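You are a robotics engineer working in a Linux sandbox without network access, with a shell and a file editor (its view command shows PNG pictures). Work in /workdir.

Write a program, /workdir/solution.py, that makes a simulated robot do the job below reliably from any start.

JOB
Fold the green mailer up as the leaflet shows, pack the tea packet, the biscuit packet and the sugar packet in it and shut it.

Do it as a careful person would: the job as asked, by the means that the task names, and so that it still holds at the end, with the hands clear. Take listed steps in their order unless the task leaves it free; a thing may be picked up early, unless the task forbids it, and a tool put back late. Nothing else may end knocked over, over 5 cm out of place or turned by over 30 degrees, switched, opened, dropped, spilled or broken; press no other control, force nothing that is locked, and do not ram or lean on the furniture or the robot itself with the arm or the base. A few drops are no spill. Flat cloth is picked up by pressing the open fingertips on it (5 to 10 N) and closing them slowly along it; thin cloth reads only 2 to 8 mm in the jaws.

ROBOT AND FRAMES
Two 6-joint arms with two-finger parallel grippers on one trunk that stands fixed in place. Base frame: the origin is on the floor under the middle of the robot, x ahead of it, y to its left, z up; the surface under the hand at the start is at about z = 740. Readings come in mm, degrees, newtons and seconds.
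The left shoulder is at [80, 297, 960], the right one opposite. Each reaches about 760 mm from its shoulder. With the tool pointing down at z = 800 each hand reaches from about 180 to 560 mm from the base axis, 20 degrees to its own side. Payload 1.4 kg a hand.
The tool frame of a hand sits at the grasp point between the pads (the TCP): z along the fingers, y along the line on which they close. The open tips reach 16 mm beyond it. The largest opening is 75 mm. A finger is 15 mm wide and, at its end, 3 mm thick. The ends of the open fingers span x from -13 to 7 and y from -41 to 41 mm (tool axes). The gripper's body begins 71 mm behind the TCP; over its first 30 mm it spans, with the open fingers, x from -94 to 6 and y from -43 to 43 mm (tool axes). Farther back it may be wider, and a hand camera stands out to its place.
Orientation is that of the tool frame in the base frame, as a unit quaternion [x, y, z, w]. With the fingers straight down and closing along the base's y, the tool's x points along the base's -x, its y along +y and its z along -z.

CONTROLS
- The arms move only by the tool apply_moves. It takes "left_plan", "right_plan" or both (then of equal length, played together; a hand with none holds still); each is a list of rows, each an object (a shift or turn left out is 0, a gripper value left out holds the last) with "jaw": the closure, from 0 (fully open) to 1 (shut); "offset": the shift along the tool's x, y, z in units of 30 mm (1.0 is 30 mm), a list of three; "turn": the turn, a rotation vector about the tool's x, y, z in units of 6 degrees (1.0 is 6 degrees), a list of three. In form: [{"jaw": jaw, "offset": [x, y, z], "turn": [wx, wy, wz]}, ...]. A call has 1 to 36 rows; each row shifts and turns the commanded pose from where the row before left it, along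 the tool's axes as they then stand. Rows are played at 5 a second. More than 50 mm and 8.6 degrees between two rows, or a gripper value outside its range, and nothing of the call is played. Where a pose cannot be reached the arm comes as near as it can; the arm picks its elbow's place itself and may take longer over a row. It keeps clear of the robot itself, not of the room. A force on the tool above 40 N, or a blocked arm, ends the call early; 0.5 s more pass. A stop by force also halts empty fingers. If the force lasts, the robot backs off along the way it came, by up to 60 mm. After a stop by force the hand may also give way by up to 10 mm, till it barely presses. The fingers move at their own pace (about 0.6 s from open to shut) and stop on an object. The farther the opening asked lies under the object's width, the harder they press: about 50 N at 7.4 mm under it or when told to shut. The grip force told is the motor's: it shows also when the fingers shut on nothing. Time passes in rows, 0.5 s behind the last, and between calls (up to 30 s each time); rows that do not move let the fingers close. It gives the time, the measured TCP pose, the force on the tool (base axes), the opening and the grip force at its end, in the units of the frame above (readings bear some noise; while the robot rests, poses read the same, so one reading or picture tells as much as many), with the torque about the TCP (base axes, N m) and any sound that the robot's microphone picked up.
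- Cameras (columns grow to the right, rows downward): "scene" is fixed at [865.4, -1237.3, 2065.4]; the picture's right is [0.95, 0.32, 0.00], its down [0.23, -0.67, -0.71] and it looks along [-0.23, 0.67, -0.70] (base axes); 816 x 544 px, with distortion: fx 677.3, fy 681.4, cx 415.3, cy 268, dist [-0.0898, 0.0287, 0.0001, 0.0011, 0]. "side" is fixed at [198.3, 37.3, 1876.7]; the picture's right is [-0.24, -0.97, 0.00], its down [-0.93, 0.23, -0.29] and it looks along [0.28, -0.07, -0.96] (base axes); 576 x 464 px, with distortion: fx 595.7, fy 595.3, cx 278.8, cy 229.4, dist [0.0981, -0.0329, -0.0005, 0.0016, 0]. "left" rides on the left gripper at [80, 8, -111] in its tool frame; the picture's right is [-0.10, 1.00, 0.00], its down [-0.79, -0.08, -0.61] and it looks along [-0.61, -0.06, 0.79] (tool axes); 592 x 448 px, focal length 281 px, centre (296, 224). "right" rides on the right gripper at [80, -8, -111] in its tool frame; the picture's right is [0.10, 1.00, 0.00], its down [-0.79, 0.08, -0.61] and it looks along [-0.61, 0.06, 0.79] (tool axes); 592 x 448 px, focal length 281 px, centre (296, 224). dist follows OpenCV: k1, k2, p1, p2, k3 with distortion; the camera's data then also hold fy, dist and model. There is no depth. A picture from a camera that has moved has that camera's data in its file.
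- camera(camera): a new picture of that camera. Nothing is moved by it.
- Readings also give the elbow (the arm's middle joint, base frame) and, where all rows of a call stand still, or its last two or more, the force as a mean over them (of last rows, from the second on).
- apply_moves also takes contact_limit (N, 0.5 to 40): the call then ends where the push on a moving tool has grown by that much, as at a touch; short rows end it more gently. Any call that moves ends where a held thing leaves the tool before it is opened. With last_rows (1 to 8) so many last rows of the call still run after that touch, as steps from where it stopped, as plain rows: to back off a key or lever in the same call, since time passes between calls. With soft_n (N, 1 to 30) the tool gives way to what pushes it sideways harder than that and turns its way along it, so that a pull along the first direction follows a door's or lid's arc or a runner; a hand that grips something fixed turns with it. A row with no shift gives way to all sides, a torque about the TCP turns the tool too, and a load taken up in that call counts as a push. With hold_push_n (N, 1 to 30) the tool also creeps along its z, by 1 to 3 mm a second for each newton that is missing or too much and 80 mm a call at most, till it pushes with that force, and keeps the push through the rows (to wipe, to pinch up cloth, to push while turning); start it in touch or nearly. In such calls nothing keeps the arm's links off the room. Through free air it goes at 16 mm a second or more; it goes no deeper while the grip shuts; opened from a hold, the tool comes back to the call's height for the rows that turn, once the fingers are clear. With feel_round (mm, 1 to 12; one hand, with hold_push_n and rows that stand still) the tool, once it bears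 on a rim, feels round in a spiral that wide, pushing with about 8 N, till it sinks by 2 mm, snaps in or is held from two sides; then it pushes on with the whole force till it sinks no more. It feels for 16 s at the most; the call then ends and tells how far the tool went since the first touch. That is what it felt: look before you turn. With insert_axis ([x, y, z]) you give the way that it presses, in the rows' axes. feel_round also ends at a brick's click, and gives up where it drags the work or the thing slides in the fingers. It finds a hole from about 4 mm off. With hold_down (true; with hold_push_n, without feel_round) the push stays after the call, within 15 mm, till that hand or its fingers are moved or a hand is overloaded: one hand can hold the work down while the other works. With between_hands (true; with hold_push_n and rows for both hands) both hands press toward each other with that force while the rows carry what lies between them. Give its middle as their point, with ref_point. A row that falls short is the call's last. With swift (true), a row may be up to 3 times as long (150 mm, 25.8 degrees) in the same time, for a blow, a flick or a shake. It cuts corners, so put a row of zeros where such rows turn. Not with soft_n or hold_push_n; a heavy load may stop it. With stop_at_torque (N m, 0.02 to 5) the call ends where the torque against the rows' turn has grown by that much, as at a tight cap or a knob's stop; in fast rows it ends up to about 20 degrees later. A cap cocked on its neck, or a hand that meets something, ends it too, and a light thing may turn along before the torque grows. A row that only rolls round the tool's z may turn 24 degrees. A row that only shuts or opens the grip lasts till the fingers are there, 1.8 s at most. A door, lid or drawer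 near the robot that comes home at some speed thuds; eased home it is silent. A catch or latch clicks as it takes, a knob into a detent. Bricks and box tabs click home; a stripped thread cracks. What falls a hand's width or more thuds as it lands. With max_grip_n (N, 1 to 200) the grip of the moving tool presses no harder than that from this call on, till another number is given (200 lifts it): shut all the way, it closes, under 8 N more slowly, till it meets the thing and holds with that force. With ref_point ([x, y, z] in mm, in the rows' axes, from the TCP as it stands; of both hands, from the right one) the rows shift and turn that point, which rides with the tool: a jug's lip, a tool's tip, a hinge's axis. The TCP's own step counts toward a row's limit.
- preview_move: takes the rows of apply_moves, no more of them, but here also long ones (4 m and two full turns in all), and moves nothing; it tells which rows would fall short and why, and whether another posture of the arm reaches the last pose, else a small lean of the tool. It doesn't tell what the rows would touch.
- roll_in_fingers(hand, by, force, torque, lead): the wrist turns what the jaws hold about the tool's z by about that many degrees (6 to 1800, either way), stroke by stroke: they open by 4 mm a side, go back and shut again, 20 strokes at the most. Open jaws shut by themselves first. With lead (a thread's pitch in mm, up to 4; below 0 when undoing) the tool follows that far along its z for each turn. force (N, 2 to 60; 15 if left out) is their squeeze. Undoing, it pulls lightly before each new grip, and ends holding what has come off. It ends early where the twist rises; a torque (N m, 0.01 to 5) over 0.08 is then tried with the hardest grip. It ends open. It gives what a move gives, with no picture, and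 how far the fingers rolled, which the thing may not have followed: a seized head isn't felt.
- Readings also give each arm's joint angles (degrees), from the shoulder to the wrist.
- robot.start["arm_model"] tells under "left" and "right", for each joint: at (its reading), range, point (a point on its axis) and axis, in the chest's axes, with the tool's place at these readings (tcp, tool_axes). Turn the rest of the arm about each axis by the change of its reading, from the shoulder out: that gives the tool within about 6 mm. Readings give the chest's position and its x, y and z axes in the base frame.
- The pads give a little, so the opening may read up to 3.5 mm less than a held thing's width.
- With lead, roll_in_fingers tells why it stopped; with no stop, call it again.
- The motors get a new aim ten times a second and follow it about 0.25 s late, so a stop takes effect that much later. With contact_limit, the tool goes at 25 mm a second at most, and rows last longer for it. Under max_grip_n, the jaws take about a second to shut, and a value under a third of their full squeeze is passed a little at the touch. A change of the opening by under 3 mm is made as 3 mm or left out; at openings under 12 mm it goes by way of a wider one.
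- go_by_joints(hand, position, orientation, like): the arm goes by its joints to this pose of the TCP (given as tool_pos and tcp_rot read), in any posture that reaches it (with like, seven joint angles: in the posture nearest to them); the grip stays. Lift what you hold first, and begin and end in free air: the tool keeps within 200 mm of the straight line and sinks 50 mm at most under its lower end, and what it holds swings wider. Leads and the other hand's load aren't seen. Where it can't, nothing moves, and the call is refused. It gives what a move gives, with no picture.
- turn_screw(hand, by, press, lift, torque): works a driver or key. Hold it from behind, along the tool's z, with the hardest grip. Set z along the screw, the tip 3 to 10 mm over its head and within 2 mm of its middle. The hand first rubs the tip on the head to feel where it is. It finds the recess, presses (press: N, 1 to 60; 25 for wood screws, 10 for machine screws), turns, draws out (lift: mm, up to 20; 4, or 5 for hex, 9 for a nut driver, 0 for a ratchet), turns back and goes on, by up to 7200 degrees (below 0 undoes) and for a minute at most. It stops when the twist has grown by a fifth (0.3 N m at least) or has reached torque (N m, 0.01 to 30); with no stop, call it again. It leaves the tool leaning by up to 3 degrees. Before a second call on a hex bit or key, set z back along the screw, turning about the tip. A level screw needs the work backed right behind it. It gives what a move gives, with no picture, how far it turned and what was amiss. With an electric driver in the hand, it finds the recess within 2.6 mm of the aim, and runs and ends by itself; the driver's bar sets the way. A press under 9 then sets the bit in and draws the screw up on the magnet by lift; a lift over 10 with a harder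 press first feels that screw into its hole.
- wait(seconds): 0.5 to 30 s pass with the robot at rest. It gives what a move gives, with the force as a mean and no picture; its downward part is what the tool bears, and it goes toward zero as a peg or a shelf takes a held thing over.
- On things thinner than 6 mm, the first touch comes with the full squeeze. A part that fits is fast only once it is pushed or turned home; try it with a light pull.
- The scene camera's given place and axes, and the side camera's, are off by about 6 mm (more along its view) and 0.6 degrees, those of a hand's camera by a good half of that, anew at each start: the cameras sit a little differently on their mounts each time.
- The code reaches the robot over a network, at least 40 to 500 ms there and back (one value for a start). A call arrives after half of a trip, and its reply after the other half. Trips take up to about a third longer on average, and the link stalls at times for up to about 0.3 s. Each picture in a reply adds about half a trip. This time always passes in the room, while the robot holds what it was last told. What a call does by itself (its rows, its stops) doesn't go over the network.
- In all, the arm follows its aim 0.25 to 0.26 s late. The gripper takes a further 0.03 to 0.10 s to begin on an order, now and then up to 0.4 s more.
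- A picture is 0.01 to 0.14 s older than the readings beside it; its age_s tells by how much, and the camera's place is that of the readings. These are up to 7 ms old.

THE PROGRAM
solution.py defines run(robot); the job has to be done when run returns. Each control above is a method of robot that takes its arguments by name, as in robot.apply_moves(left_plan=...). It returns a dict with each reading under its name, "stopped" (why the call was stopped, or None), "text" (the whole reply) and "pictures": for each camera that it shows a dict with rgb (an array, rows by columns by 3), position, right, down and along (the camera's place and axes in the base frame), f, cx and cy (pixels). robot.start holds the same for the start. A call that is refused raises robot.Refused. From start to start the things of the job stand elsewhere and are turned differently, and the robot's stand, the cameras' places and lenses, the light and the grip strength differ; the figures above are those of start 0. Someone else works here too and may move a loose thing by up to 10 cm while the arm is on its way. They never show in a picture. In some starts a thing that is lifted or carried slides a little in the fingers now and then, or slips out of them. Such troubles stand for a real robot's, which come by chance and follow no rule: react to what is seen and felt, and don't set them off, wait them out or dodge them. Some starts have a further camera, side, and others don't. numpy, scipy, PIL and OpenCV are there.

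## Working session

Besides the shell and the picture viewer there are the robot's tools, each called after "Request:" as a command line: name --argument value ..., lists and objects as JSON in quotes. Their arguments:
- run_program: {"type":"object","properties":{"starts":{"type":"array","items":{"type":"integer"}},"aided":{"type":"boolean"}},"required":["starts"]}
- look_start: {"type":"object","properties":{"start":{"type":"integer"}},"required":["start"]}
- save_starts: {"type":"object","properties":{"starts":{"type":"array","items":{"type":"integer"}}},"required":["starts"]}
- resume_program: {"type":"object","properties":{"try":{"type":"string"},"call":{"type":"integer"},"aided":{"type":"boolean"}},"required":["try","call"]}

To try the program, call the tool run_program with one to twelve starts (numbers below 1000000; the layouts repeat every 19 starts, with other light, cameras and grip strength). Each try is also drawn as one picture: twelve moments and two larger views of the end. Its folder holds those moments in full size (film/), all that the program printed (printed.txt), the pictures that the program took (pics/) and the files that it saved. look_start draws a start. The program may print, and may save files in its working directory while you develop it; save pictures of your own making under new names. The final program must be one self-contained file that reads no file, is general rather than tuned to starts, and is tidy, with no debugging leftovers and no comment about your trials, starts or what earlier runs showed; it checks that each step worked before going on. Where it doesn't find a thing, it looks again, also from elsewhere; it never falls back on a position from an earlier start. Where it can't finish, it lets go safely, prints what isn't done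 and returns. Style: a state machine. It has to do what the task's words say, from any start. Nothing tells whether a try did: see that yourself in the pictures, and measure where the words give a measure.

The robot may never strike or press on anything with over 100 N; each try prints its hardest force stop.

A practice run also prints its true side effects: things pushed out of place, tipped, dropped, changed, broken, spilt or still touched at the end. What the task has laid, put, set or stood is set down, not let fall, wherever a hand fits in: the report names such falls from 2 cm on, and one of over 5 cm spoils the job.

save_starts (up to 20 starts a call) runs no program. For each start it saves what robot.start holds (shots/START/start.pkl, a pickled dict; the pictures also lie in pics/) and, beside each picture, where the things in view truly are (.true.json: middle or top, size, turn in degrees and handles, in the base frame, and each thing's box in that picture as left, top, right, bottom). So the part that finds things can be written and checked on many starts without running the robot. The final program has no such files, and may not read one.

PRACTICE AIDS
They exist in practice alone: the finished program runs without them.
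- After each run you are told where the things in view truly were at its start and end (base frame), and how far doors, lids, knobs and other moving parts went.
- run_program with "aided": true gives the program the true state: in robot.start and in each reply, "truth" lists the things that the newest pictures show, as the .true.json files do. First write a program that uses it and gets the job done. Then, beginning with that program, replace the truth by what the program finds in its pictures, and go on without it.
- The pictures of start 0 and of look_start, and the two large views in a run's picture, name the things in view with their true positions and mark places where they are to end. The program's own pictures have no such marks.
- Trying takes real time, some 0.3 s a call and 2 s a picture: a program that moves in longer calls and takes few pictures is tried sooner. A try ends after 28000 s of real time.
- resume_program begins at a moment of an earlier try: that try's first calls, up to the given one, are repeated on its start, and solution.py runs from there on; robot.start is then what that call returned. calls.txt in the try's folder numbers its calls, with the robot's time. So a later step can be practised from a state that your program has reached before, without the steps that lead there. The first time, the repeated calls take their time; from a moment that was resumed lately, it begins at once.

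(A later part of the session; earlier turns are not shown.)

```bash
cd /workdir; ls; ls dev; cat dev/bot.py
```

```text
dev
pics
runs
shots
solution.py
start0
tmp
__pycache__
avg.py
bot.py
calfit.py
calfit2.py
common.py
geo.py
herr.py
kin.py
lib.py
m.py
model.py
mont.py
plan.py
import numpy as np, pickle, re, glob
from collections import namedtuple
from kin import *
np.set_printoptions(precision=1,suppress=True,linewidth=200)
GIVE=np.degrees(1/np.array([80,80,80,20,17,10.]))
FLEX=np.array([0,0,.05,.5,.3,.8])
STICK=np.array([[0.35,1.7,0.9,0.95,0.95,0.65],[0.35,1.2,0.8,0.95,0.95,0.65]])
TIP=np.array([0.5,0,15.])
Aim=namedtuple('Aim','p R w force')
def cs(a): return np.cos(np.radians(a))
def sn(a): return np.sin(np.radians(a))
def rv(Ra,Rb): return Rot.from_matrix(Ra.T@Rb).as_rotvec()
def ang(Ra,Rb): return np.degrees(np.linalg.norm(rv(Ra,Rb)))
def blend(a,b,u):
    R=a.R@rotv(rv(a.R,b.R)*u)
    return Aim((1-u)*(a.p+a.R@TIP)+u*(b.p+b.R@TIP)-R@TIP,R,a.w+(b.w-a.w)*u,a.force+(b.force-a.force)*u)
def tool(tilt,az,roll): return rz(az)@ry(tilt)@rz(roll)@np.diag([1.,-1,-1])
def sag(hand,q):
    p,R,pts,B=fk(hand,q,True); axes=[np.array([0,0,-SIDE[hand]]),B[:,1],B[:,1],B[:,1],-SIDE[hand]*B[:,0],-SIDE[hand]*R[:,2]]
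    com=p+R@[-30,0,-110]; piv=[pts[0],pts[0],pts[1],pts[2],pts[3],pts[3]]
    return FLEX*np.array([np.cross(com-o,[0,0,-.0098])@a for o,a in zip(piv,axes)])
class Frame:
    def __init__(s,c,B): s.c,s.B=np.array(c,float),B
    def aim(s,hand,xyz,o,w=0,force=(0,0,0),pad=0):
        m=-SIDE[hand]; M=np.diag([m,1.,1]); R=s.B@M@(tool(*o) if len(np.shape(o))==1 else o)@np.diag([1.,m,1])
        return Aim(s.c+s.B@M@np.asarray(xyz,float)-R@(TIP+[0,m*pad*w/2,0]),R,w,s.B@M@np.asarray(force,float))
    def of(s,hand,a,pad=0):
        m=-SIDE[hand]; return s.B.T@(a.p+a.R@(TIP+[0,m*pad*a.w/2,0])-s.c)*[m,1,1]
class Arm:
    def __init__(s,hand,r):
        s.hand=hand; s.offset=np.zeros(6); s.lead=np.zeros(6); s.read(r)
        s.sent=Aim(*pose(r,hand),r[hand+'_grip_width'],np.zeros(3)); s.goal=s.here()
    def read(s,r): s.q=q6(r,s.hand); s.w=r[s.hand+'_grip_width']; s.F=np.array(r[s.hand+'_force']); s.raw=pose(r,s.hand)
    def here(s,force=np.zeros(3)):
        q=s.q+s.offset+sag(s.hand,s.q)-FLEX*(jac(s.hand,s.q,TIP)[:3].T@force)
        return Aim(*fk(s.hand,q),s.w,np.array(force,float))
    def commands(s,path):
        out=[]; last=s.q
        for k,a in enumerate(path):
            q,margin=ik(s.hand,a.p,a.R)
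            if margin<0: print('IK!',s.hand,round(margin),q)
            torque=jac(s.hand,q,TIP)[:3].T@a.force; q=q-s.offset-sag(s.hand,q)+FLEX*torque
            moves=np.abs(q-last)>.08; s.lead=np.where(moves,np.sign(q-last),s.lead)
            extra=s.lead*np.where(s.lead<0,*STICK)+GIVE*torque
            for x in ([np.where(moves,last,q)] if k==0 else [])+[q]: out.append(Aim(*fk(s.hand,np.clip(x+extra,LO+.5,HI-.5)),a.w,a.force))
            last=np.where(moves,q,last)
        return out
class Bot:
    def __init__(s,robot,state=None):
        s.robot=robot; s.r=robot.start; s.truth=robot.start.get('truth'); s.n=0; s.mem={}; s.quiet=False; s.ang={}
        s.arm={h:Arm(h,s.r) for h in SIDE}
        s.arm['left'].offset=np.array([.72,-.2,-.2,-.35,1.7,-.25]); s.arm['right'].offset=np.array([.25,.8,-.7,.7,1.55,-.7])
        for a in s.arm.values(): a.goal=a.here()
        if state: s.__dict__.update(pickle.load(open(glob.glob(f'/workdir/runs/{state[0]}*/state_{state[1]}.pkl')[0],'rb')))
        s.take(s.truth)
    def save(s,name):
        pickle.dump(dict(arm=s.arm,n=s.n,mem=s.mem,ang=s.ang,box=s.box),open(f'state_{name}.pkl','wb')); print('SAVED',name,'call',s.n)
    def take(s,truth):
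        s.seen=[]
        for t in truth or []:
            if t['name']=='green mailer': s.box=Frame([*t['centre'][:2],740],rz(t['yaw'])); s.raw=(t['centre'],t['yaw'],t['tilt'])
            elif 'now' in t:
                w=t['name'].split()[2:]; side={'left':'L','right':'R'}.get(w[0],''); w=' '.join(w[1:] if side else w)
                n={'front wall':'front','back wall':'back','lid':'lid','front ear':'fear','back ear':'bear','outer wall':'outer','inner wall':'inner','wall top':'top','lid wing':'wing'}.get(w,'tuck')+side
                s.ang[n]=t['now']; s.seen.append(n)
    def got(s,r):
        s.r=r; s.n+=1; s.take(r.get('truth'))
        for a in s.arm.values(): a.read(r)
    def move(s,step=25,turn=6,hold=0,tag='',opts={},**ways):
        seq={}
        for h,way in ways.items():
            arm=s.arm[h]; path=[]
            for b in ([way] if isinstance(way,Aim) else way):
                a=arm.goal; n=max(1,int(np.ceil(max(np.linalg.norm(b.p+b.R@TIP-a.p-a.R@TIP)/step,ang(a.R,b.R)/turn,np.linalg.norm(b.force-a.force)/6))))
                path+=[blend(a,b,k/n) for k in range(1,n+1)]; arm.goal=b
            seq[h]=arm.commands(path)
        n=max(map(len,seq.values()))+hold; rows={h:[] for h in seq}; prev={h:s.arm[h].sent for h in seq}
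        for k in range(n):
            nxt={h:v[min(k,len(v)-1)] for h,v in seq.items()}
            m=max(1,*(int(np.ceil(max(np.linalg.norm(nxt[h].p-prev[h].p)/48,ang(nxt[h].R,prev[h].R)/8.4))) for h in seq))
            for h in seq: rows[h]+=[blend(prev[h],nxt[h],(i+1)/m) for i in range(m)]
            prev=nxt
        for i in range(0,len(rows[h]),36):
            args={}; chain={h:[s.arm[h].sent]+rows[h][i:i+36] for h in rows}
            for h,c in chain.items():
                args[h+'_plan']=[{'offset':(a.R.T@(b.p-a.p)/30).tolist(),'turn':(np.degrees(rv(a.R,b.R))/6).tolist(),'jaw':float(np.clip(1-b.w/75,0,1))} for a,b in zip(c,c[1:])]; s.arm[h].sent=c[-1]
            s.got(s.robot.apply_moves(**args,**opts))
            extra=[l for l in s.r['text'].split('\n') if not re.match(r'(t:|left_|right_|chest|left joints|right joints)',l)]
            if extra: print('  !',' | '.join(extra)[:150])
            if s.r['stopped']:
                m=re.search(r'row (\d+)',s.r['stopped']); k=int(m.group(1))-1 if m else 0
                for h,c in chain.items():
                    arm=s.arm[h]; a,b=c[k],c[k+1]; d=b.p-a.p; u=(arm.raw[0]-a.p)@d/(d@d) if d@d>1e-6 else 0
                    arm.sent=blend(a,b,np.clip(u,0,1))._replace(p=a.p+u*d); arm.goal=arm.here()
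                break
        if tag:
            for h in ways:
                a=s.arm[h]; t=a.here(a.goal.force); m=[-SIDE[h],1,1]
                print(f'{s.n} {tag} {h[0]} at{s.box.of(h,t)} e{s.box.of(h,t)-s.box.of(h,a.goal._replace(w=t.w))} F{s.box.B.T@a.F*m} w{a.w:.0f}',end=' ')
            s.angles()
        return s.r
    def angles(s): print('|',*s.raw,' '.join(f'{k}{"" if k in s.seen else "?"}={v:.0f}' for k,v in s.ang.items() if abs(v)>1 and abs(v-s.mem.get('last',{}).get(k,0))>.7)); s.mem['last']={k:(v if abs(v-s.mem.get('last',{}).get(k,0))>.7 else s.mem.get('last',{}).get(k,0)) for k,v in s.ang.items()}
    def pic(s,cam,name=None):
        r=s.robot.camera(camera=cam); s.n+=1; s.take(r.get('truth')); p=r['pictures'][cam]
        if name: pickle.dump(dict(pic=p,r={k:v for k,v in s.r.items() if k!='pictures'},ang=s.ang,seen=s.seen,raw=s.raw,force={h:a.goal.force for h,a in s.arm.items()}),open(f'{name}.pkl','wb'))
        return p
    def wait(s,t=0.5): s.got(s.robot.wait(seconds=t))
```

```bash
cd /workdir; cat dev/kin.py dev/model.py dev/common.py dev/mont.py
```

```text
import numpy as np
from scipy.spatial.transform import Rotation as Rot
SIDE={'left':1,'right':-1}
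UPPER,FORE,FORE_OFF,WRIST,TOOL_Z,TOOL_X=264.0,252.3,np.radians(13.75),73.9,166.4,44.0
LO=np.array([-148,-88,2,-88,2,-118.]);HI=np.array([173,118,175,88,178,118.])
def unit(v): v=np.asarray(v,float); return v/np.linalg.norm(v)
def rotv(v): return Rot.from_rotvec(v).as_matrix()
def rx(d): return rotv([np.radians(d),0,0])
def ry(d): return rotv([0,np.radians(d),0])
def rz(d): return rotv([0,0,np.radians(d)])
def fk(hand,q,links=False):
    s=SIDE[hand]
    A=rz(-s*q[0]); p=np.array([60.,300.*s,960.])+A@[20,0,0]; pts=[p]
    B=A@ry(q[1]); p=p+B@[0,0,UPPER]; pts.append(p)
    B=B@ry(q[2]); p=p+B@[-FORE*np.sin(FORE_OFF),0,FORE*np.cos(FORE_OFF)]; pts.append(p)
    B=B@ry(q[3]); p=p+B@[0,0,WRIST]; pts.append(p)
    R=B@rx(-s*(q[4]-90))@rz(-s*q[5]); p=p+R@[TOOL_X,0,TOOL_Z]
    return (p,R,pts,B) if links else (p,R)
def ik(hand,p,R):
    s=SIDE[hand]
    W=p-R@[TOOL_X,0,TOOL_Z]-[60.,300.*s,960.]
    az=np.arctan2(W[1],W[0]); M=rotv([0,0,-az])@R; z=M[:,2]
    phi=np.arctan2(z[0],z[2])%(2*np.pi); b=-np.arcsin(np.clip(z[1],-1,1))
    N=(rotv([0,phi,0])@rotv([b,0,0])).T@M; roll=np.arctan2(N[1,0],N[0,0])
    r=np.hypot(W[0],W[1])-20-WRIST*np.sin(phi); h=W[2]-WRIST*np.cos(phi)
    c=(r*r+h*h-UPPER**2-FORE**2)/(2*UPPER*FORE)
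    e=np.arccos(np.clip(c,-1,1))
    q2=np.arctan2(r,h)-np.arctan2(FORE*np.sin(e),UPPER+FORE*np.cos(e)); q4=e+FORE_OFF
    q=np.degrees([-s*az,q2,q4,phi-q2-q4,np.pi/2-s*b,-s*roll])
    margin=min((q-LO).min(),(HI-q).min(),np.degrees(e)-15 if c<1 else -15-100*(c-1))
    return q,margin
def q6(r,hand): return np.delete(np.array(r[hand+'_joint angles'],float),2)
def pose(r,hand): return np.array(r[hand+'_tool_pos'],float),Rot.from_quat(r[hand+'_tcp_rot']).as_matrix()
def jac(hand,q,tp=(0,0,0)):
    p,R=fk(hand,q); P=p+R@np.asarray(tp,float); J=np.zeros((6,6))
    for j in range(6):
        d=np.array(q,float); d[j]+=1e-3; p2,R2=fk(hand,d)
        J[:3,j]=(p2+R2@np.asarray(tp,float)-P)/np.radians(1e-3)/1000; J[3:,j]=Rot.from_matrix(R2@R.T).as_rotvec()/np.radians(1e-3)
    return J
import numpy as np, cv2
from kin import *
TABLE=740.0; CARD=3.0
def _panels():
    def full(half): return half+[(-x,y) for x,y in half[::-1]]
    P={'base':(None,None,None,full([(93.3,-59),(93.3,59)])),
       'front':('base',(0,-59),(-1,0),full([(90,-131),(90,-59)])),
       'back':('base',(0,59),(1,0),full([(90,59),(90,132)])),
       'lid':('back',(0,132),(1,0),full([(82,132),(82,246.5)])),
       'tuck':('lid',(0,246.5),(1,0),full([(77,246.5),(77,294),(75.5,301.5),(71,308),(64.5,312.5),(57,314)]))}
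    for s,n in ((1,'R'),(-1,'L')):
        def m(pts): return [(s*x,y) for x,y in pts][::s]
        ax=(0,-s)
        P['outer'+n]=('base',(s*93.3,0),ax,m([(93.3,-60),(166.5,-60),(166.5,60),(93.3,60)]))
        P['top'+n]=('outer'+n,(s*166.5,0),ax,m([(166.5,-56),(173,-56),(173,56),(166.5,56)]))
        P['inner'+n]=('top'+n,(s*173,0),ax,m([(173,-56),(245,-53.5),(245,53.5),(173,56)]))
        P['fear'+n]=('front',(s*90,0),ax,m([(90,-129),(119.5,-128),(144,-114.5),(144,-68),(139,-63),(90,-62.5)]))
        P['bear'+n]=('back',(s*90,0),ax,m([(90,62.5),(139,63),(144,68),(144,114.5),(119.5,128),(90,129)]))
        P['wing'+n]=('lid',(s*82,0),ax,m([(82,135),(92,137),(101,140.5),(112,146.5),(122,154),(131,163.5),(146,183),(146,217.5),(82,240)]))
    return P
PANELS=_panels()
def frames(angles):
    F={'base':(np.eye(3),np.zeros(3))}
    for n,(par,piv,ax,_) in PANELS.items():
        if par:
            R0,t0=F[par]; a=angles.get(n,0.0)
            if a==0: F[n]=(R0,t0); continue
            R=cv2.Rodrigues(np.radians(a)*np.array([*ax,0.]))[0]; c=np.array([*piv,CARD/2])
            F[n]=(R0@R,R0@(c-R@c)+t0)
    return F
def proj(cam,P):
    P=np.asarray(P,float); d=P-np.asarray(cam['position'])
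    x=d@np.asarray(cam['right']);y=d@np.asarray(cam['down']);z=np.maximum(d@np.asarray(cam['along']),1e-3)
    x=x/z;y=y/z
    if cam.get('dist') is not None:
        k1,k2,p1,p2,k3=cam['dist']; r2=np.minimum(x*x+y*y,1.0); g=1+k1*r2+k2*r2*r2+k3*r2**3
        x,y=x*g+2*p1*x*y+p2*(r2+2*x*x), y*g+p1*(r2+2*y*y)+2*p2*x*y
    return np.stack([cam['f']*x+cam['cx'],cam.get('fy',cam['f'])*y+cam['cy']],-1)
def inside(poly,pts,margin=0.0):
    poly=np.asarray(poly,float); e=np.roll(poly,-1,0)-poly; n=np.stack([e[:,1],-e[:,0]],1)/np.linalg.norm(e,axis=1)[:,None]
    return ((pts@n.T-(poly*n).sum(1))<margin).all(-1)
def outline(step=4.0):
    pts,nor,own=[],[],[]
    for n,(_,_,_,poly) in PANELS.items():
        poly=np.array(poly,float)
        for a,b in zip(poly,np.roll(poly,-1,0)):
            L=np.linalg.norm(b-a); k=max(1,int(L/step)); out=np.array([b[1]-a[1],a[0]-b[0]])/L
            for u in (np.arange(k)+.5)/k: pts.append(a+(b-a)*u); nor.append(out); own.append(n)
    pts,nor,own=np.array(pts),np.array(nor),np.array(own)
    cover=lambda d:np.any([inside(p[3],pts+d*nor) for p in PANELS.values()],0)
    return pts,nor,own,~cover(0.4),~cover(0.4)&~cover(2)&~cover(5)
def sample(img,uv): return cv2.remap(img,uv[...,0].astype(np.float32),uv[...,1].astype(np.float32),cv2.INTER_LINEAR,borderMode=cv2.BORDER_REPLICATE)
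PTS,NOR,OWN,CUT,FREE=outline()
def fit_flat(cam,c,B,reach=(14,8,4,3,2,2),prior=(30,30,30,.1,.1,.2)):
    im=cv2.GaussianBlur(cam['rgb'].astype(np.float32),(0,0),0.7); G=im[...,1]-im[...,0]; S=im.sum(2)+30; h,w=G.shape
    P=np.c_[PTS[FREE],np.full(FREE.sum(),CARD)]; N=np.c_[NOR[FREE],np.zeros(FREE.sum())]
    x=np.zeros(6); W=lambda x,P:(P@rotv(x[3:]).T+x[:3])@B.T+c
    for r in reach:
        uv=proj(cam,W(x,P)); t=proj(cam,W(x,P+np.cross([0,0,1],N)))-uv; n=np.stack([t[:,1],-t[:,0]],1); n/=np.linalg.norm(n,axis=1)[:,None]+1e-9
        n*=np.sign(((proj(cam,W(x,P+N))-uv)*n).sum(1))[:,None]
        s=np.arange(-r-3,r+3.01,.5); L=uv[:,None]+s[None,:,None]*n[:,None]
        g=sample(G,L); b=sample(S,L); d=(g[:,4:-8]-g[:,8:-4]); 
        ok=(g[:,:-12]/b[:,:-12]>0.07)&(g[:,12:]/b[:,12:]<0.04)&(b[:,12:]>0.9*b[:,:-12])
        k=np.argmax(d*ok,1).clip(1,d.shape[1]-2); i=np.arange(len(k)); good=ok[i,k]&(uv>3).all(1)&(uv<[w-4,h-4]).all(1)
        den=d[i,k-1]-2*d[i,k]+d[i,k+1]; off=s[6:-6][k]+.5*np.clip(.5*(d[i,k-1]-d[i,k+1])/np.minimum(den,-1e-6),-1,1)
        T=uv+off[:,None]*n
        for _ in range(3):
            u0=proj(cam,W(x,P)); e=((u0-T)*n).sum(1)
            J=np.stack([((proj(cam,W(x+np.eye(6)[j]*st,P))-u0)*n).sum(1)/st for j,st in enumerate([.1]*3+[1e-3]*3)],1)
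            wt=good/(1+(e/(r/4))**2)/0.7**2; Pr=np.diag(1/np.array(prior,float)**2)
            x=x-np.linalg.solve(J.T@(J*wt[:,None])+Pr,J.T@(wt*e)+Pr@x)
    return c+B@x[:3],B@rotv(x[3:]),int((good&(abs(e)<1.2)).sum()),float(np.median(abs(e[good]))) if good.any() else 9,x
import pickle,json,numpy as np,cv2
def load(s): return pickle.load(open(f'/workdir/shots/{s}/start.pkl','rb'))
def truth(s):
    st=load(s); th={}
    for c in st['pictures']:
        for t in json.load(open(f'/workdir/shots/{s}/pics/000_{c}.true.json'))['things']: th[t['name']]=t
    return th
def proj(cam,P):
    P=np.asarray(P,float); d=P-np.asarray(cam['position'])
    x=d@np.asarray(cam['right']);y=d@np.asarray(cam['down']);z=d@np.asarray(cam['along'])
    x=x/z;y=y/z
    if cam.get('dist') is not None:
        k1,k2,p1,p2,k3=cam['dist']; r2=x*x+y*y; g=1+k1*r2+k2*r2*r2+k3*r2**3
        x,y=x*g+2*p1*x*y+p2*(r2+2*x*x), y*g+p1*(r2+2*y*y)+2*p2*x*y
    return np.stack([cam['f']*x+cam['cx'],cam.get('fy',cam['f'])*y+cam['cy']],-1)
def rect(cam,c,yaw,xr,yr,res=1.0,z=743):
    xs=np.arange(xr[0],xr[1],res); ys=np.arange(yr[1],yr[0],-res)
    X,Y=np.meshgrid(xs,ys); a=np.radians(yaw)
    P=np.stack([c[0]+X*np.cos(a)-Y*np.sin(a),c[1]+X*np.sin(a)+Y*np.cos(a),np.full_like(X,z)],-1)
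    uv=proj(cam,P).astype(np.float32)
    return cv2.remap(cam['rgb'],uv[...,0],uv[...,1],cv2.INTER_CUBIC)
import sys,pickle,glob,os,numpy as np
from PIL import Image,ImageDraw
def mont(run,names,cols=3,out='/workdir/tmp/a.png',sc=1.0):
    ims=[]
    for n in names:
        n,*crop=n.split(':')
        f=f'{run}/{n}.pkl'
        im=Image.fromarray(pickle.load(open(f,'rb'))['pic']['rgb']) if os.path.exists(f) else Image.open(glob.glob(f'{run}/pics/{n}*.png')[0])
        if crop: im=im.crop(tuple(map(int,crop[0].split(','))))
        k=min(592*sc/im.width,448*sc/im.height); im=im.resize((int(im.width*k),int(im.height*k)),Image.BICUBIC)
        ImageDraw.Draw(im).text((4,4),n,fill=(255,0,0),font_size=16); ims.append(im)
    w,h=int(592*sc),int(448*sc); cols=min(cols,len(ims))
    W=Image.new('RGB',(w*cols,h*((len(ims)+cols-1)//cols)))
    for i,im in enumerate(ims): W.paste(im,(i%cols*w,i//cols*h))
    W.save(out)
if __name__=='__main__':
    run=sys.argv[1]; run=sorted(glob.glob('/workdir/runs/*'))[-1] if run=='.' else glob.glob(f'/workdir/runs/{run}*')[0]
    mont(run,sys.argv[2:],cols=int(os.environ.get('C',3)),sc=float(os.environ.get('S',1)))
```

```bash
cd /workdir; cat dev/geo.py dev/plan.py; ls runs
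```

```text
import numpy as np, cv2
from scipy.spatial import cKDTree, ConvexHull
from kin import *
from model import PANELS, frames, CARD
from PIL import Image, ImageDraw
# hand as convex pieces in tool frame
SEC=[(16,-4.5,6.5,2),(-11,-28,6.5,6.5),(-32,-48,6.5,14),(-52,-92,6.5,22),(-62,-92,6.5,22)]
def boxv(x,y,z): return np.array([[a,b,c] for a in x for b in y for c in z],float)
def cyl(c,ax,r,h0,h1):
    ax=np.array(ax,float); u=np.cross(ax,[.3,.5,.8]); u/=np.linalg.norm(u); v=np.cross(ax,u)
    return np.array([np.array(c)+ax*h+r*(u*np.cos(t)+v*np.sin(t)) for h in (h0,h1) for t in np.arange(12)*np.pi/6])
def pieces(hand,w):
    out=[]
    for s in (1,-1):
        for i,(a,b) in enumerate(zip(SEC,SEC[1:])):
            out.append((f'f{"+-"[s<0]}{i}',np.vstack([boxv((q[1],q[2]),(s*w/2,s*(w/2+q[3])),(q[0],)) for q in (a,b)])))
    out.append(('body',boxv((-94,6),(-45,45),(-60,-101))))
    out.append(('motor',cyl((-44,0,0),(0,0,1),30,-195,-101)))
    y=8*SIDE[hand]; A=ry(-37.6)
    out.append(('cam',boxv((-21,21),(-21,21),(-23,2))@A.T+[80,y,-111]))
    out.append(('stalk',boxv((-15,85),(y-10,y+10),(-140,-125))))
    return out
_c={}
def cloud(hand,w,step=3.0):
    k=(hand,round(w),step)
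    if k not in _c:
        P=[];N=[]
        for n,v in pieces(hand,w):
            st=step if n[0]=='f' else 2.5*step
            for t in ConvexHull(v).simplices:
                a,b,c=v[t]; m=int(max(np.linalg.norm(b-a),np.linalg.norm(c-a),np.linalg.norm(c-b))/st)+1
                p=np.array([a+(b-a)*i/m+(c-a)*j/m for i in range(m+1) for j in range(m+1-i)]); P.append(p); N+=[n]*len(p)
        P=np.vstack(P); _,i=np.unique(np.round(P/(step/2)),axis=0,return_index=True); _c[k]=(P[i],np.array(N)[i])
    return _c[k]
def arm_pieces(hand,pose):
    q,m=ik(hand,*pose); p,R,pts,B=fk(hand,q,True)
    return [('j5',cyl(pts[3],B[:,0],30,-35,65)),('j4',cyl(pts[2],B[:,1],32,-38,38)),('l4',cyl(pts[2],B[:,2],28,0,74)),('fore',cyl(pts[1],unit(pts[2]-pts[1]),28,0,252))]
def world(hand,pose,w,arm=True):
    P,N=cloud(hand,w); P=P@pose[1].T+pose[0]
    if arm:
        for n,v in arm_pieces(hand,pose):
            v=np.vstack([v[:12]+(v[12:]-v[:12])*u for u in np.linspace(0,1,12)]); P=np.vstack([P,v]); N=np.r_[N,[n]*len(v)]
    return P,N
def hands(pl,wl,pr,wr):
    A,NA=world('left',pl,wl); B,NB=world('right',pr,wr); d,i=cKDTree(A).query(B); k=d.argmin(); return round(d[k],1),str(NA[i[k]]),str(NB[k])
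def polydist(poly,p):
    poly=np.asarray(poly,float); e=np.roll(poly,-1,0)-poly; d=p[:,None]-poly[None]
    u=np.clip((d*e).sum(-1)/(e*e).sum(-1),0,1); dist=np.linalg.norm(d-u[...,None]*e,axis=-1).min(1)
    ins=((e[:,0]*d[...,1]-e[:,1]*d[...,0])>=0).all(1); return np.where(ins,-dist,dist)
def card(hand,pose,w,fr,angles,lim=8):
    P,N=world(hand,pose,w); Q=(P-fr[0])@fr[1]; out={}
    if Q[:,2].min()<lim: out['table']=(round(Q[:,2].min(),1),str(N[Q[:,2].argmin()]))
    for n,(R,t) in frames(angles).items():
        L=(Q-t)@R; dz=np.abs(L[:,2]-CARD/2)-CARD/2; m=dz<lim
        if not m.any(): continue
        dp=polydist(PANELS[n][3],L[m,:2]); d=np.where((dp<0)|(dz[m]<0),np.maximum(dp,dz[m]),np.hypot(dp,dz[m])); k=d.argmin()
        if d[k]<lim: out[n]=(round(d[k],1),str(N[m][k]))
    return out
def draw(fr,angles,hs,views=((200,25),(270,5),(180,89)),size=440,span=520,centre=(0,0,70)):
    polys=[]
    for n,(R,t) in frames(angles).items():
        v=np.c_[np.array(PANELS[n][3],float),np.full(len(PANELS[n][3]),1.5)]; polys.append(((v@R.T+t)@fr[1].T+fr[0],(70,170,100),True))
    for hand,pose,w in hs:
        for n,v in [(n,v@pose[1].T+pose[0]) for n,v in pieces(hand,w)]+arm_pieces(hand,pose):
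            for t in ConvexHull(v).simplices: polys.append((v[t],(200,120,110) if hand=='left' else (110,130,210),False))
    W=Image.new('RGB',(size*len(views),size),'white'); c=fr[0]+fr[1]@np.array(centre,float)
    for i,(az,el) in enumerate(views):
        e=rz(az)@ry(-el)@[1,0,0]; r=rz(az)@[0,1,0]; u=np.cross(e,r); Z=np.full((size,size),-1e9); I=np.full((size,size,3),245,np.uint8); yy,xx=np.mgrid[:size,:size]
        for v,col,edge in polys:
            s=np.stack([(v-c)@r,-(v-c)@u,(v-c)@e],1)*size/span+[size/2,size/2,0]; n=np.cross(s[1]-s[0],s[2]-s[0]); n/=np.linalg.norm(n)+1e-9
            x0,y0=np.clip(s[:,:2].min(0).astype(int)-1,0,size); x1,y1=np.clip(s[:,:2].max(0).astype(int)+2,0,size)
            if x1<=x0 or y1<=y0: continue
            m=np.zeros((y1-y0,x1-x0),np.uint8); pp=np.round(s[:,:2]-[x0,y0]).astype(np.int32); cv2.fillConvexPoly(m,pp,1)
            if edge: cv2.polylines(m,[pp],True,2)
            z=np.clip(s[0,2]-(n[0]*(xx[y0:y1,x0:x1]-s[0,0])+n[1]*(yy[y0:y1,x0:x1]-s[0,1]))/(n[2] if abs(n[2])>1e-3 else 1e-3),s[:,2].min(),s[:,2].max())
            k=(m>0)&(z>Z[y0:y1,x0:x1]); Z[y0:y1,x0:x1][k]=z[k]; I[y0:y1,x0:x1][k]=np.array(col)*(.55+.45*abs(n@unit([.4,-.5,.75]))); I[y0:y1,x0:x1][k&(m==2)]=20
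        W.paste(Image.fromarray(I),(size*i,0))
    return W
def stack(ims,out='/workdir/tmp/a.png',cols=1):
    w,h=ims[0].size; W=Image.new('RGB',(w*cols,h*((len(ims)+cols-1)//cols)))
    for i,im in enumerate(ims): W.paste(im,(i%cols*w,i//cols*h))
    W.save(out)
import numpy as np, itertools
from scipy.ndimage import distance_transform_edt
from bot import *
import geo
from geo import draw,stack
from model import PANELS,frames,CARD,inside
BOX=Frame([412,15,740],rz(-90))
G0=np.array([-330,-300,-12.]); GS=3.0; GN=(220,220,110)
def grid(angles,ignore=(),extra=None):
    occ=np.ones(GN,bool)
    for n,(R,t) in frames(angles).items():
        if n in ignore: continue
        poly=np.array(PANELS[n][3],float); lo,hi=poly.min(0),poly.max(0)
        p=np.stack(np.meshgrid(np.arange(lo[0],hi[0]+.1,2),np.arange(lo[1],hi[1]+.1,2)),-1).reshape(-1,2); p=p[inside(poly,p,.1)]
        i=np.round((np.c_[p,np.full(len(p),1.5)]@R.T+t-G0)/GS).astype(int); i=i[((i>=0)&(i<GN)).all(1)]; occ[tuple(i.T)]=False
    return (distance_transform_edt(occ)*GS-2).astype(np.float32)
def sparse(hand,w):
    P,N=geo.cloud(hand,w); d=np.linalg.norm(P[:,[0,2]]-TIP[[0,2]],axis=1); out=[]
    for lo,hi,st in ((0,35,3.5),(35,999,8)):
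        Q=P[(d>=lo)&(d<hi)]; _,i=np.unique(np.round(Q/st),axis=0,return_index=True); out.append(Q[i])
    return np.vstack(out)
def mirror(angles): return {(k[:-1]+{'L':'R','R':'L'}[k[-1]] if k[-1] in 'LR' else k):v for k,v in angles.items()}
def score(hand,f,O,box=BOX):
    """f: xyz,w,pad,ang,ignore,other(Aim),free(mm from tip that may touch). Returns slack per orientation and its parts."""
    w=f.get('w',0); P=sparse(hand,w); D=grid(f.get('ang',{}),f.get('ignore',())); m=-SIDE[hand]; pad=f.get('pad',0)
    d=np.linalg.norm(P[:,[0,2]]-TIP[[0,2]],axis=1); use=d>f.get('free',16)
    if pad: use|=(P[:,1]*m*pad<0)&f.get('other_finger',True); d=np.where(P[:,1]*m*pad<0,np.maximum(d,40),d) if f.get('other_finger',True) else d
    near=P[(d<45)&(d>5)]; nw=1/np.clip(d[(d<45)&(d>5)]/60,.25,1); FR=frames(f.get('ang',{}))
    P=P[use]; wt=1/np.clip(d[use]/60,.25,1); oth='left' if hand=='right' else 'right'
    tree=geo.cKDTree(geo.world(oth,f['other'][:2],f['other'].w)[0]) if f.get('other') is not None else None
    out=np.full((len(O),5),-99.); Q=np.zeros((len(O),6))
    for i,o in enumerate(O):
        a=box.aim(hand,f['xyz'],o,w,pad=pad); q,mg=ik(hand,a.p,a.R); out[i,0]=mg; Q[i]=q
        if mg<2: continue
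        W=P@a.R.T+a.p; L=(W-box.c)@box.B; out[i,1]=(L[:,2]*wt).min()
        if out[i,1]<-2: continue
        g=np.clip(np.round((L-G0)/GS).astype(int),0,np.array(GN)-1); out[i,2]=(D[tuple(g.T)]*wt).min()
        for n in f.get('push',()):
            R,t=FR[n]; K=((near@a.R.T+a.p-box.c)@box.B-t)@R; k=inside(PANELS[n][3],K[:,:2],1.0)
            if k.any(): out[i,2]=min(out[i,2],((2.5-K[k,2])*nw[k]).min())
        if out[i,2]<-4: continue
        _,_,pts,B=fk(hand,q,True); ctr=np.array([pts[3],pts[2],(pts[2]+pts[3])/2,pts[3]+45*B[:,0]]+[pts[2]+(pts[1]-pts[2])*u for u in (.25,.5)])
        g=np.clip(np.round(((ctr-box.c)@box.B-G0)/GS).astype(int),0,np.array(GN)-1); out[i,2]=min(out[i,2],D[tuple(g.T)].min()-40)
        A=np.vstack([W[::7],ctr]); r=np.r_[np.zeros(len(W[::7])),np.full(len(ctr),38)]
        board=np.maximum(A[:,0]-150,A[:,2]-890)-r; leaf=np.maximum(np.maximum(585+(A[:,2]-740)*.25-A[:,0],A[:,1]+140),A[:,2]-1010)-r
        out[i,3]=min(board.min(),leaf.min(),(A[:,2]-740-r)[-6:].min()); out[i,4]=(tree.query(A,distance_upper_bound=120)[0].clip(0,120)-r).min() if tree else 120
    slack=np.min([out[:,0]*.8,out[:,1]*1.2,out[:,2],out[:,3]*.5,(out[:,4]-25)*.5],0)
    return slack,out,Q
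def orients(tilts=range(0,71,10),azs=range(-120,121,15),rolls=range(-180,180,15)):
    return [(t,a,r) for t in tilts for a in (azs if t else [0]) for r in rolls]
def search(hand,F,O=None,cap=14,smooth=.04,top=1):
    O=O or orients(); S=[]
    for f in F:
        Of=f.get('O',O); s,out,Q=score(hand,f,Of); k=np.argsort(-s)[:700]; k=k[s[k]>min(-3,s.max()-2)]
        S.append(([Of[i] for i in k],s[k],out[k],Q[k],Rot.from_matrix([tool(*Of[i]) for i in k]).as_quat()))
    cost=lambda s:np.maximum(cap-s,0)**2/cap-.01*np.minimum(s,30)
    C=cost(S[0][1]); back=[]
    for a,b in zip(S,S[1:]):
        d=2*np.degrees(np.arccos(np.clip(np.abs(a[4]@b[4].T),0,1))); T=C[:,None]+smooth*d+smooth*d*d/20+100*(np.abs(a[3][:,None]-b[3][None]).max(-1)>60); back.append(T.argmin(0)); C=T.min(0)+cost(b[1])
    res=[]
    for j in np.argsort(C)[:top]:
        idx=[j]
        for bk in back[::-1]: idx.append(bk[idx[-1]])
        idx=idx[::-1]; res.append([s[0][i] for s,i in zip(S,idx)])
        for f,s,i in zip(F,S,idx): print(np.round(f['xyz']),s[0][i],'slack %.0f'%s[1][i],'joint,table,card,room,other',s[2][i].round(0),'best %.0f'%s[1].max())
        print()
    return res[0]
def check(hand,F,O):
    for f,o in zip(F,O):
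        s,out,Q=score(hand,f,[o]); print(np.round(f['xyz']),o,'slack %.0f'%s[0],out[0].round(0),Q[0].round(0))
def show(hand,F,O,views=((200,25),(270,8)),cols=2,**kw):
    oth='left' if hand=='right' else 'right'; ims=[]
    for f,o in zip(F,O):
        a=BOX.aim(hand,f['xyz'],o,f.get('w',0),pad=f.get('pad',0)); hs=[(hand,a[:2],a.w)]
        if f.get('other') is not None: hs.append((oth,f['other'][:2],f['other'].w))
        ims.append(draw((BOX.c,BOX.B),f.get('ang',{}),hs,views=views,size=400,**kw))
    stack(ims,cols=cols)
002_start0
003_start12
004_start12
005_start12
006_start9
007_start12
008_start12
009_start12
010_start12
011_start12
012_start12
013_start12
014_start12
015_start12
016_start12
017_start12
017_start31
```

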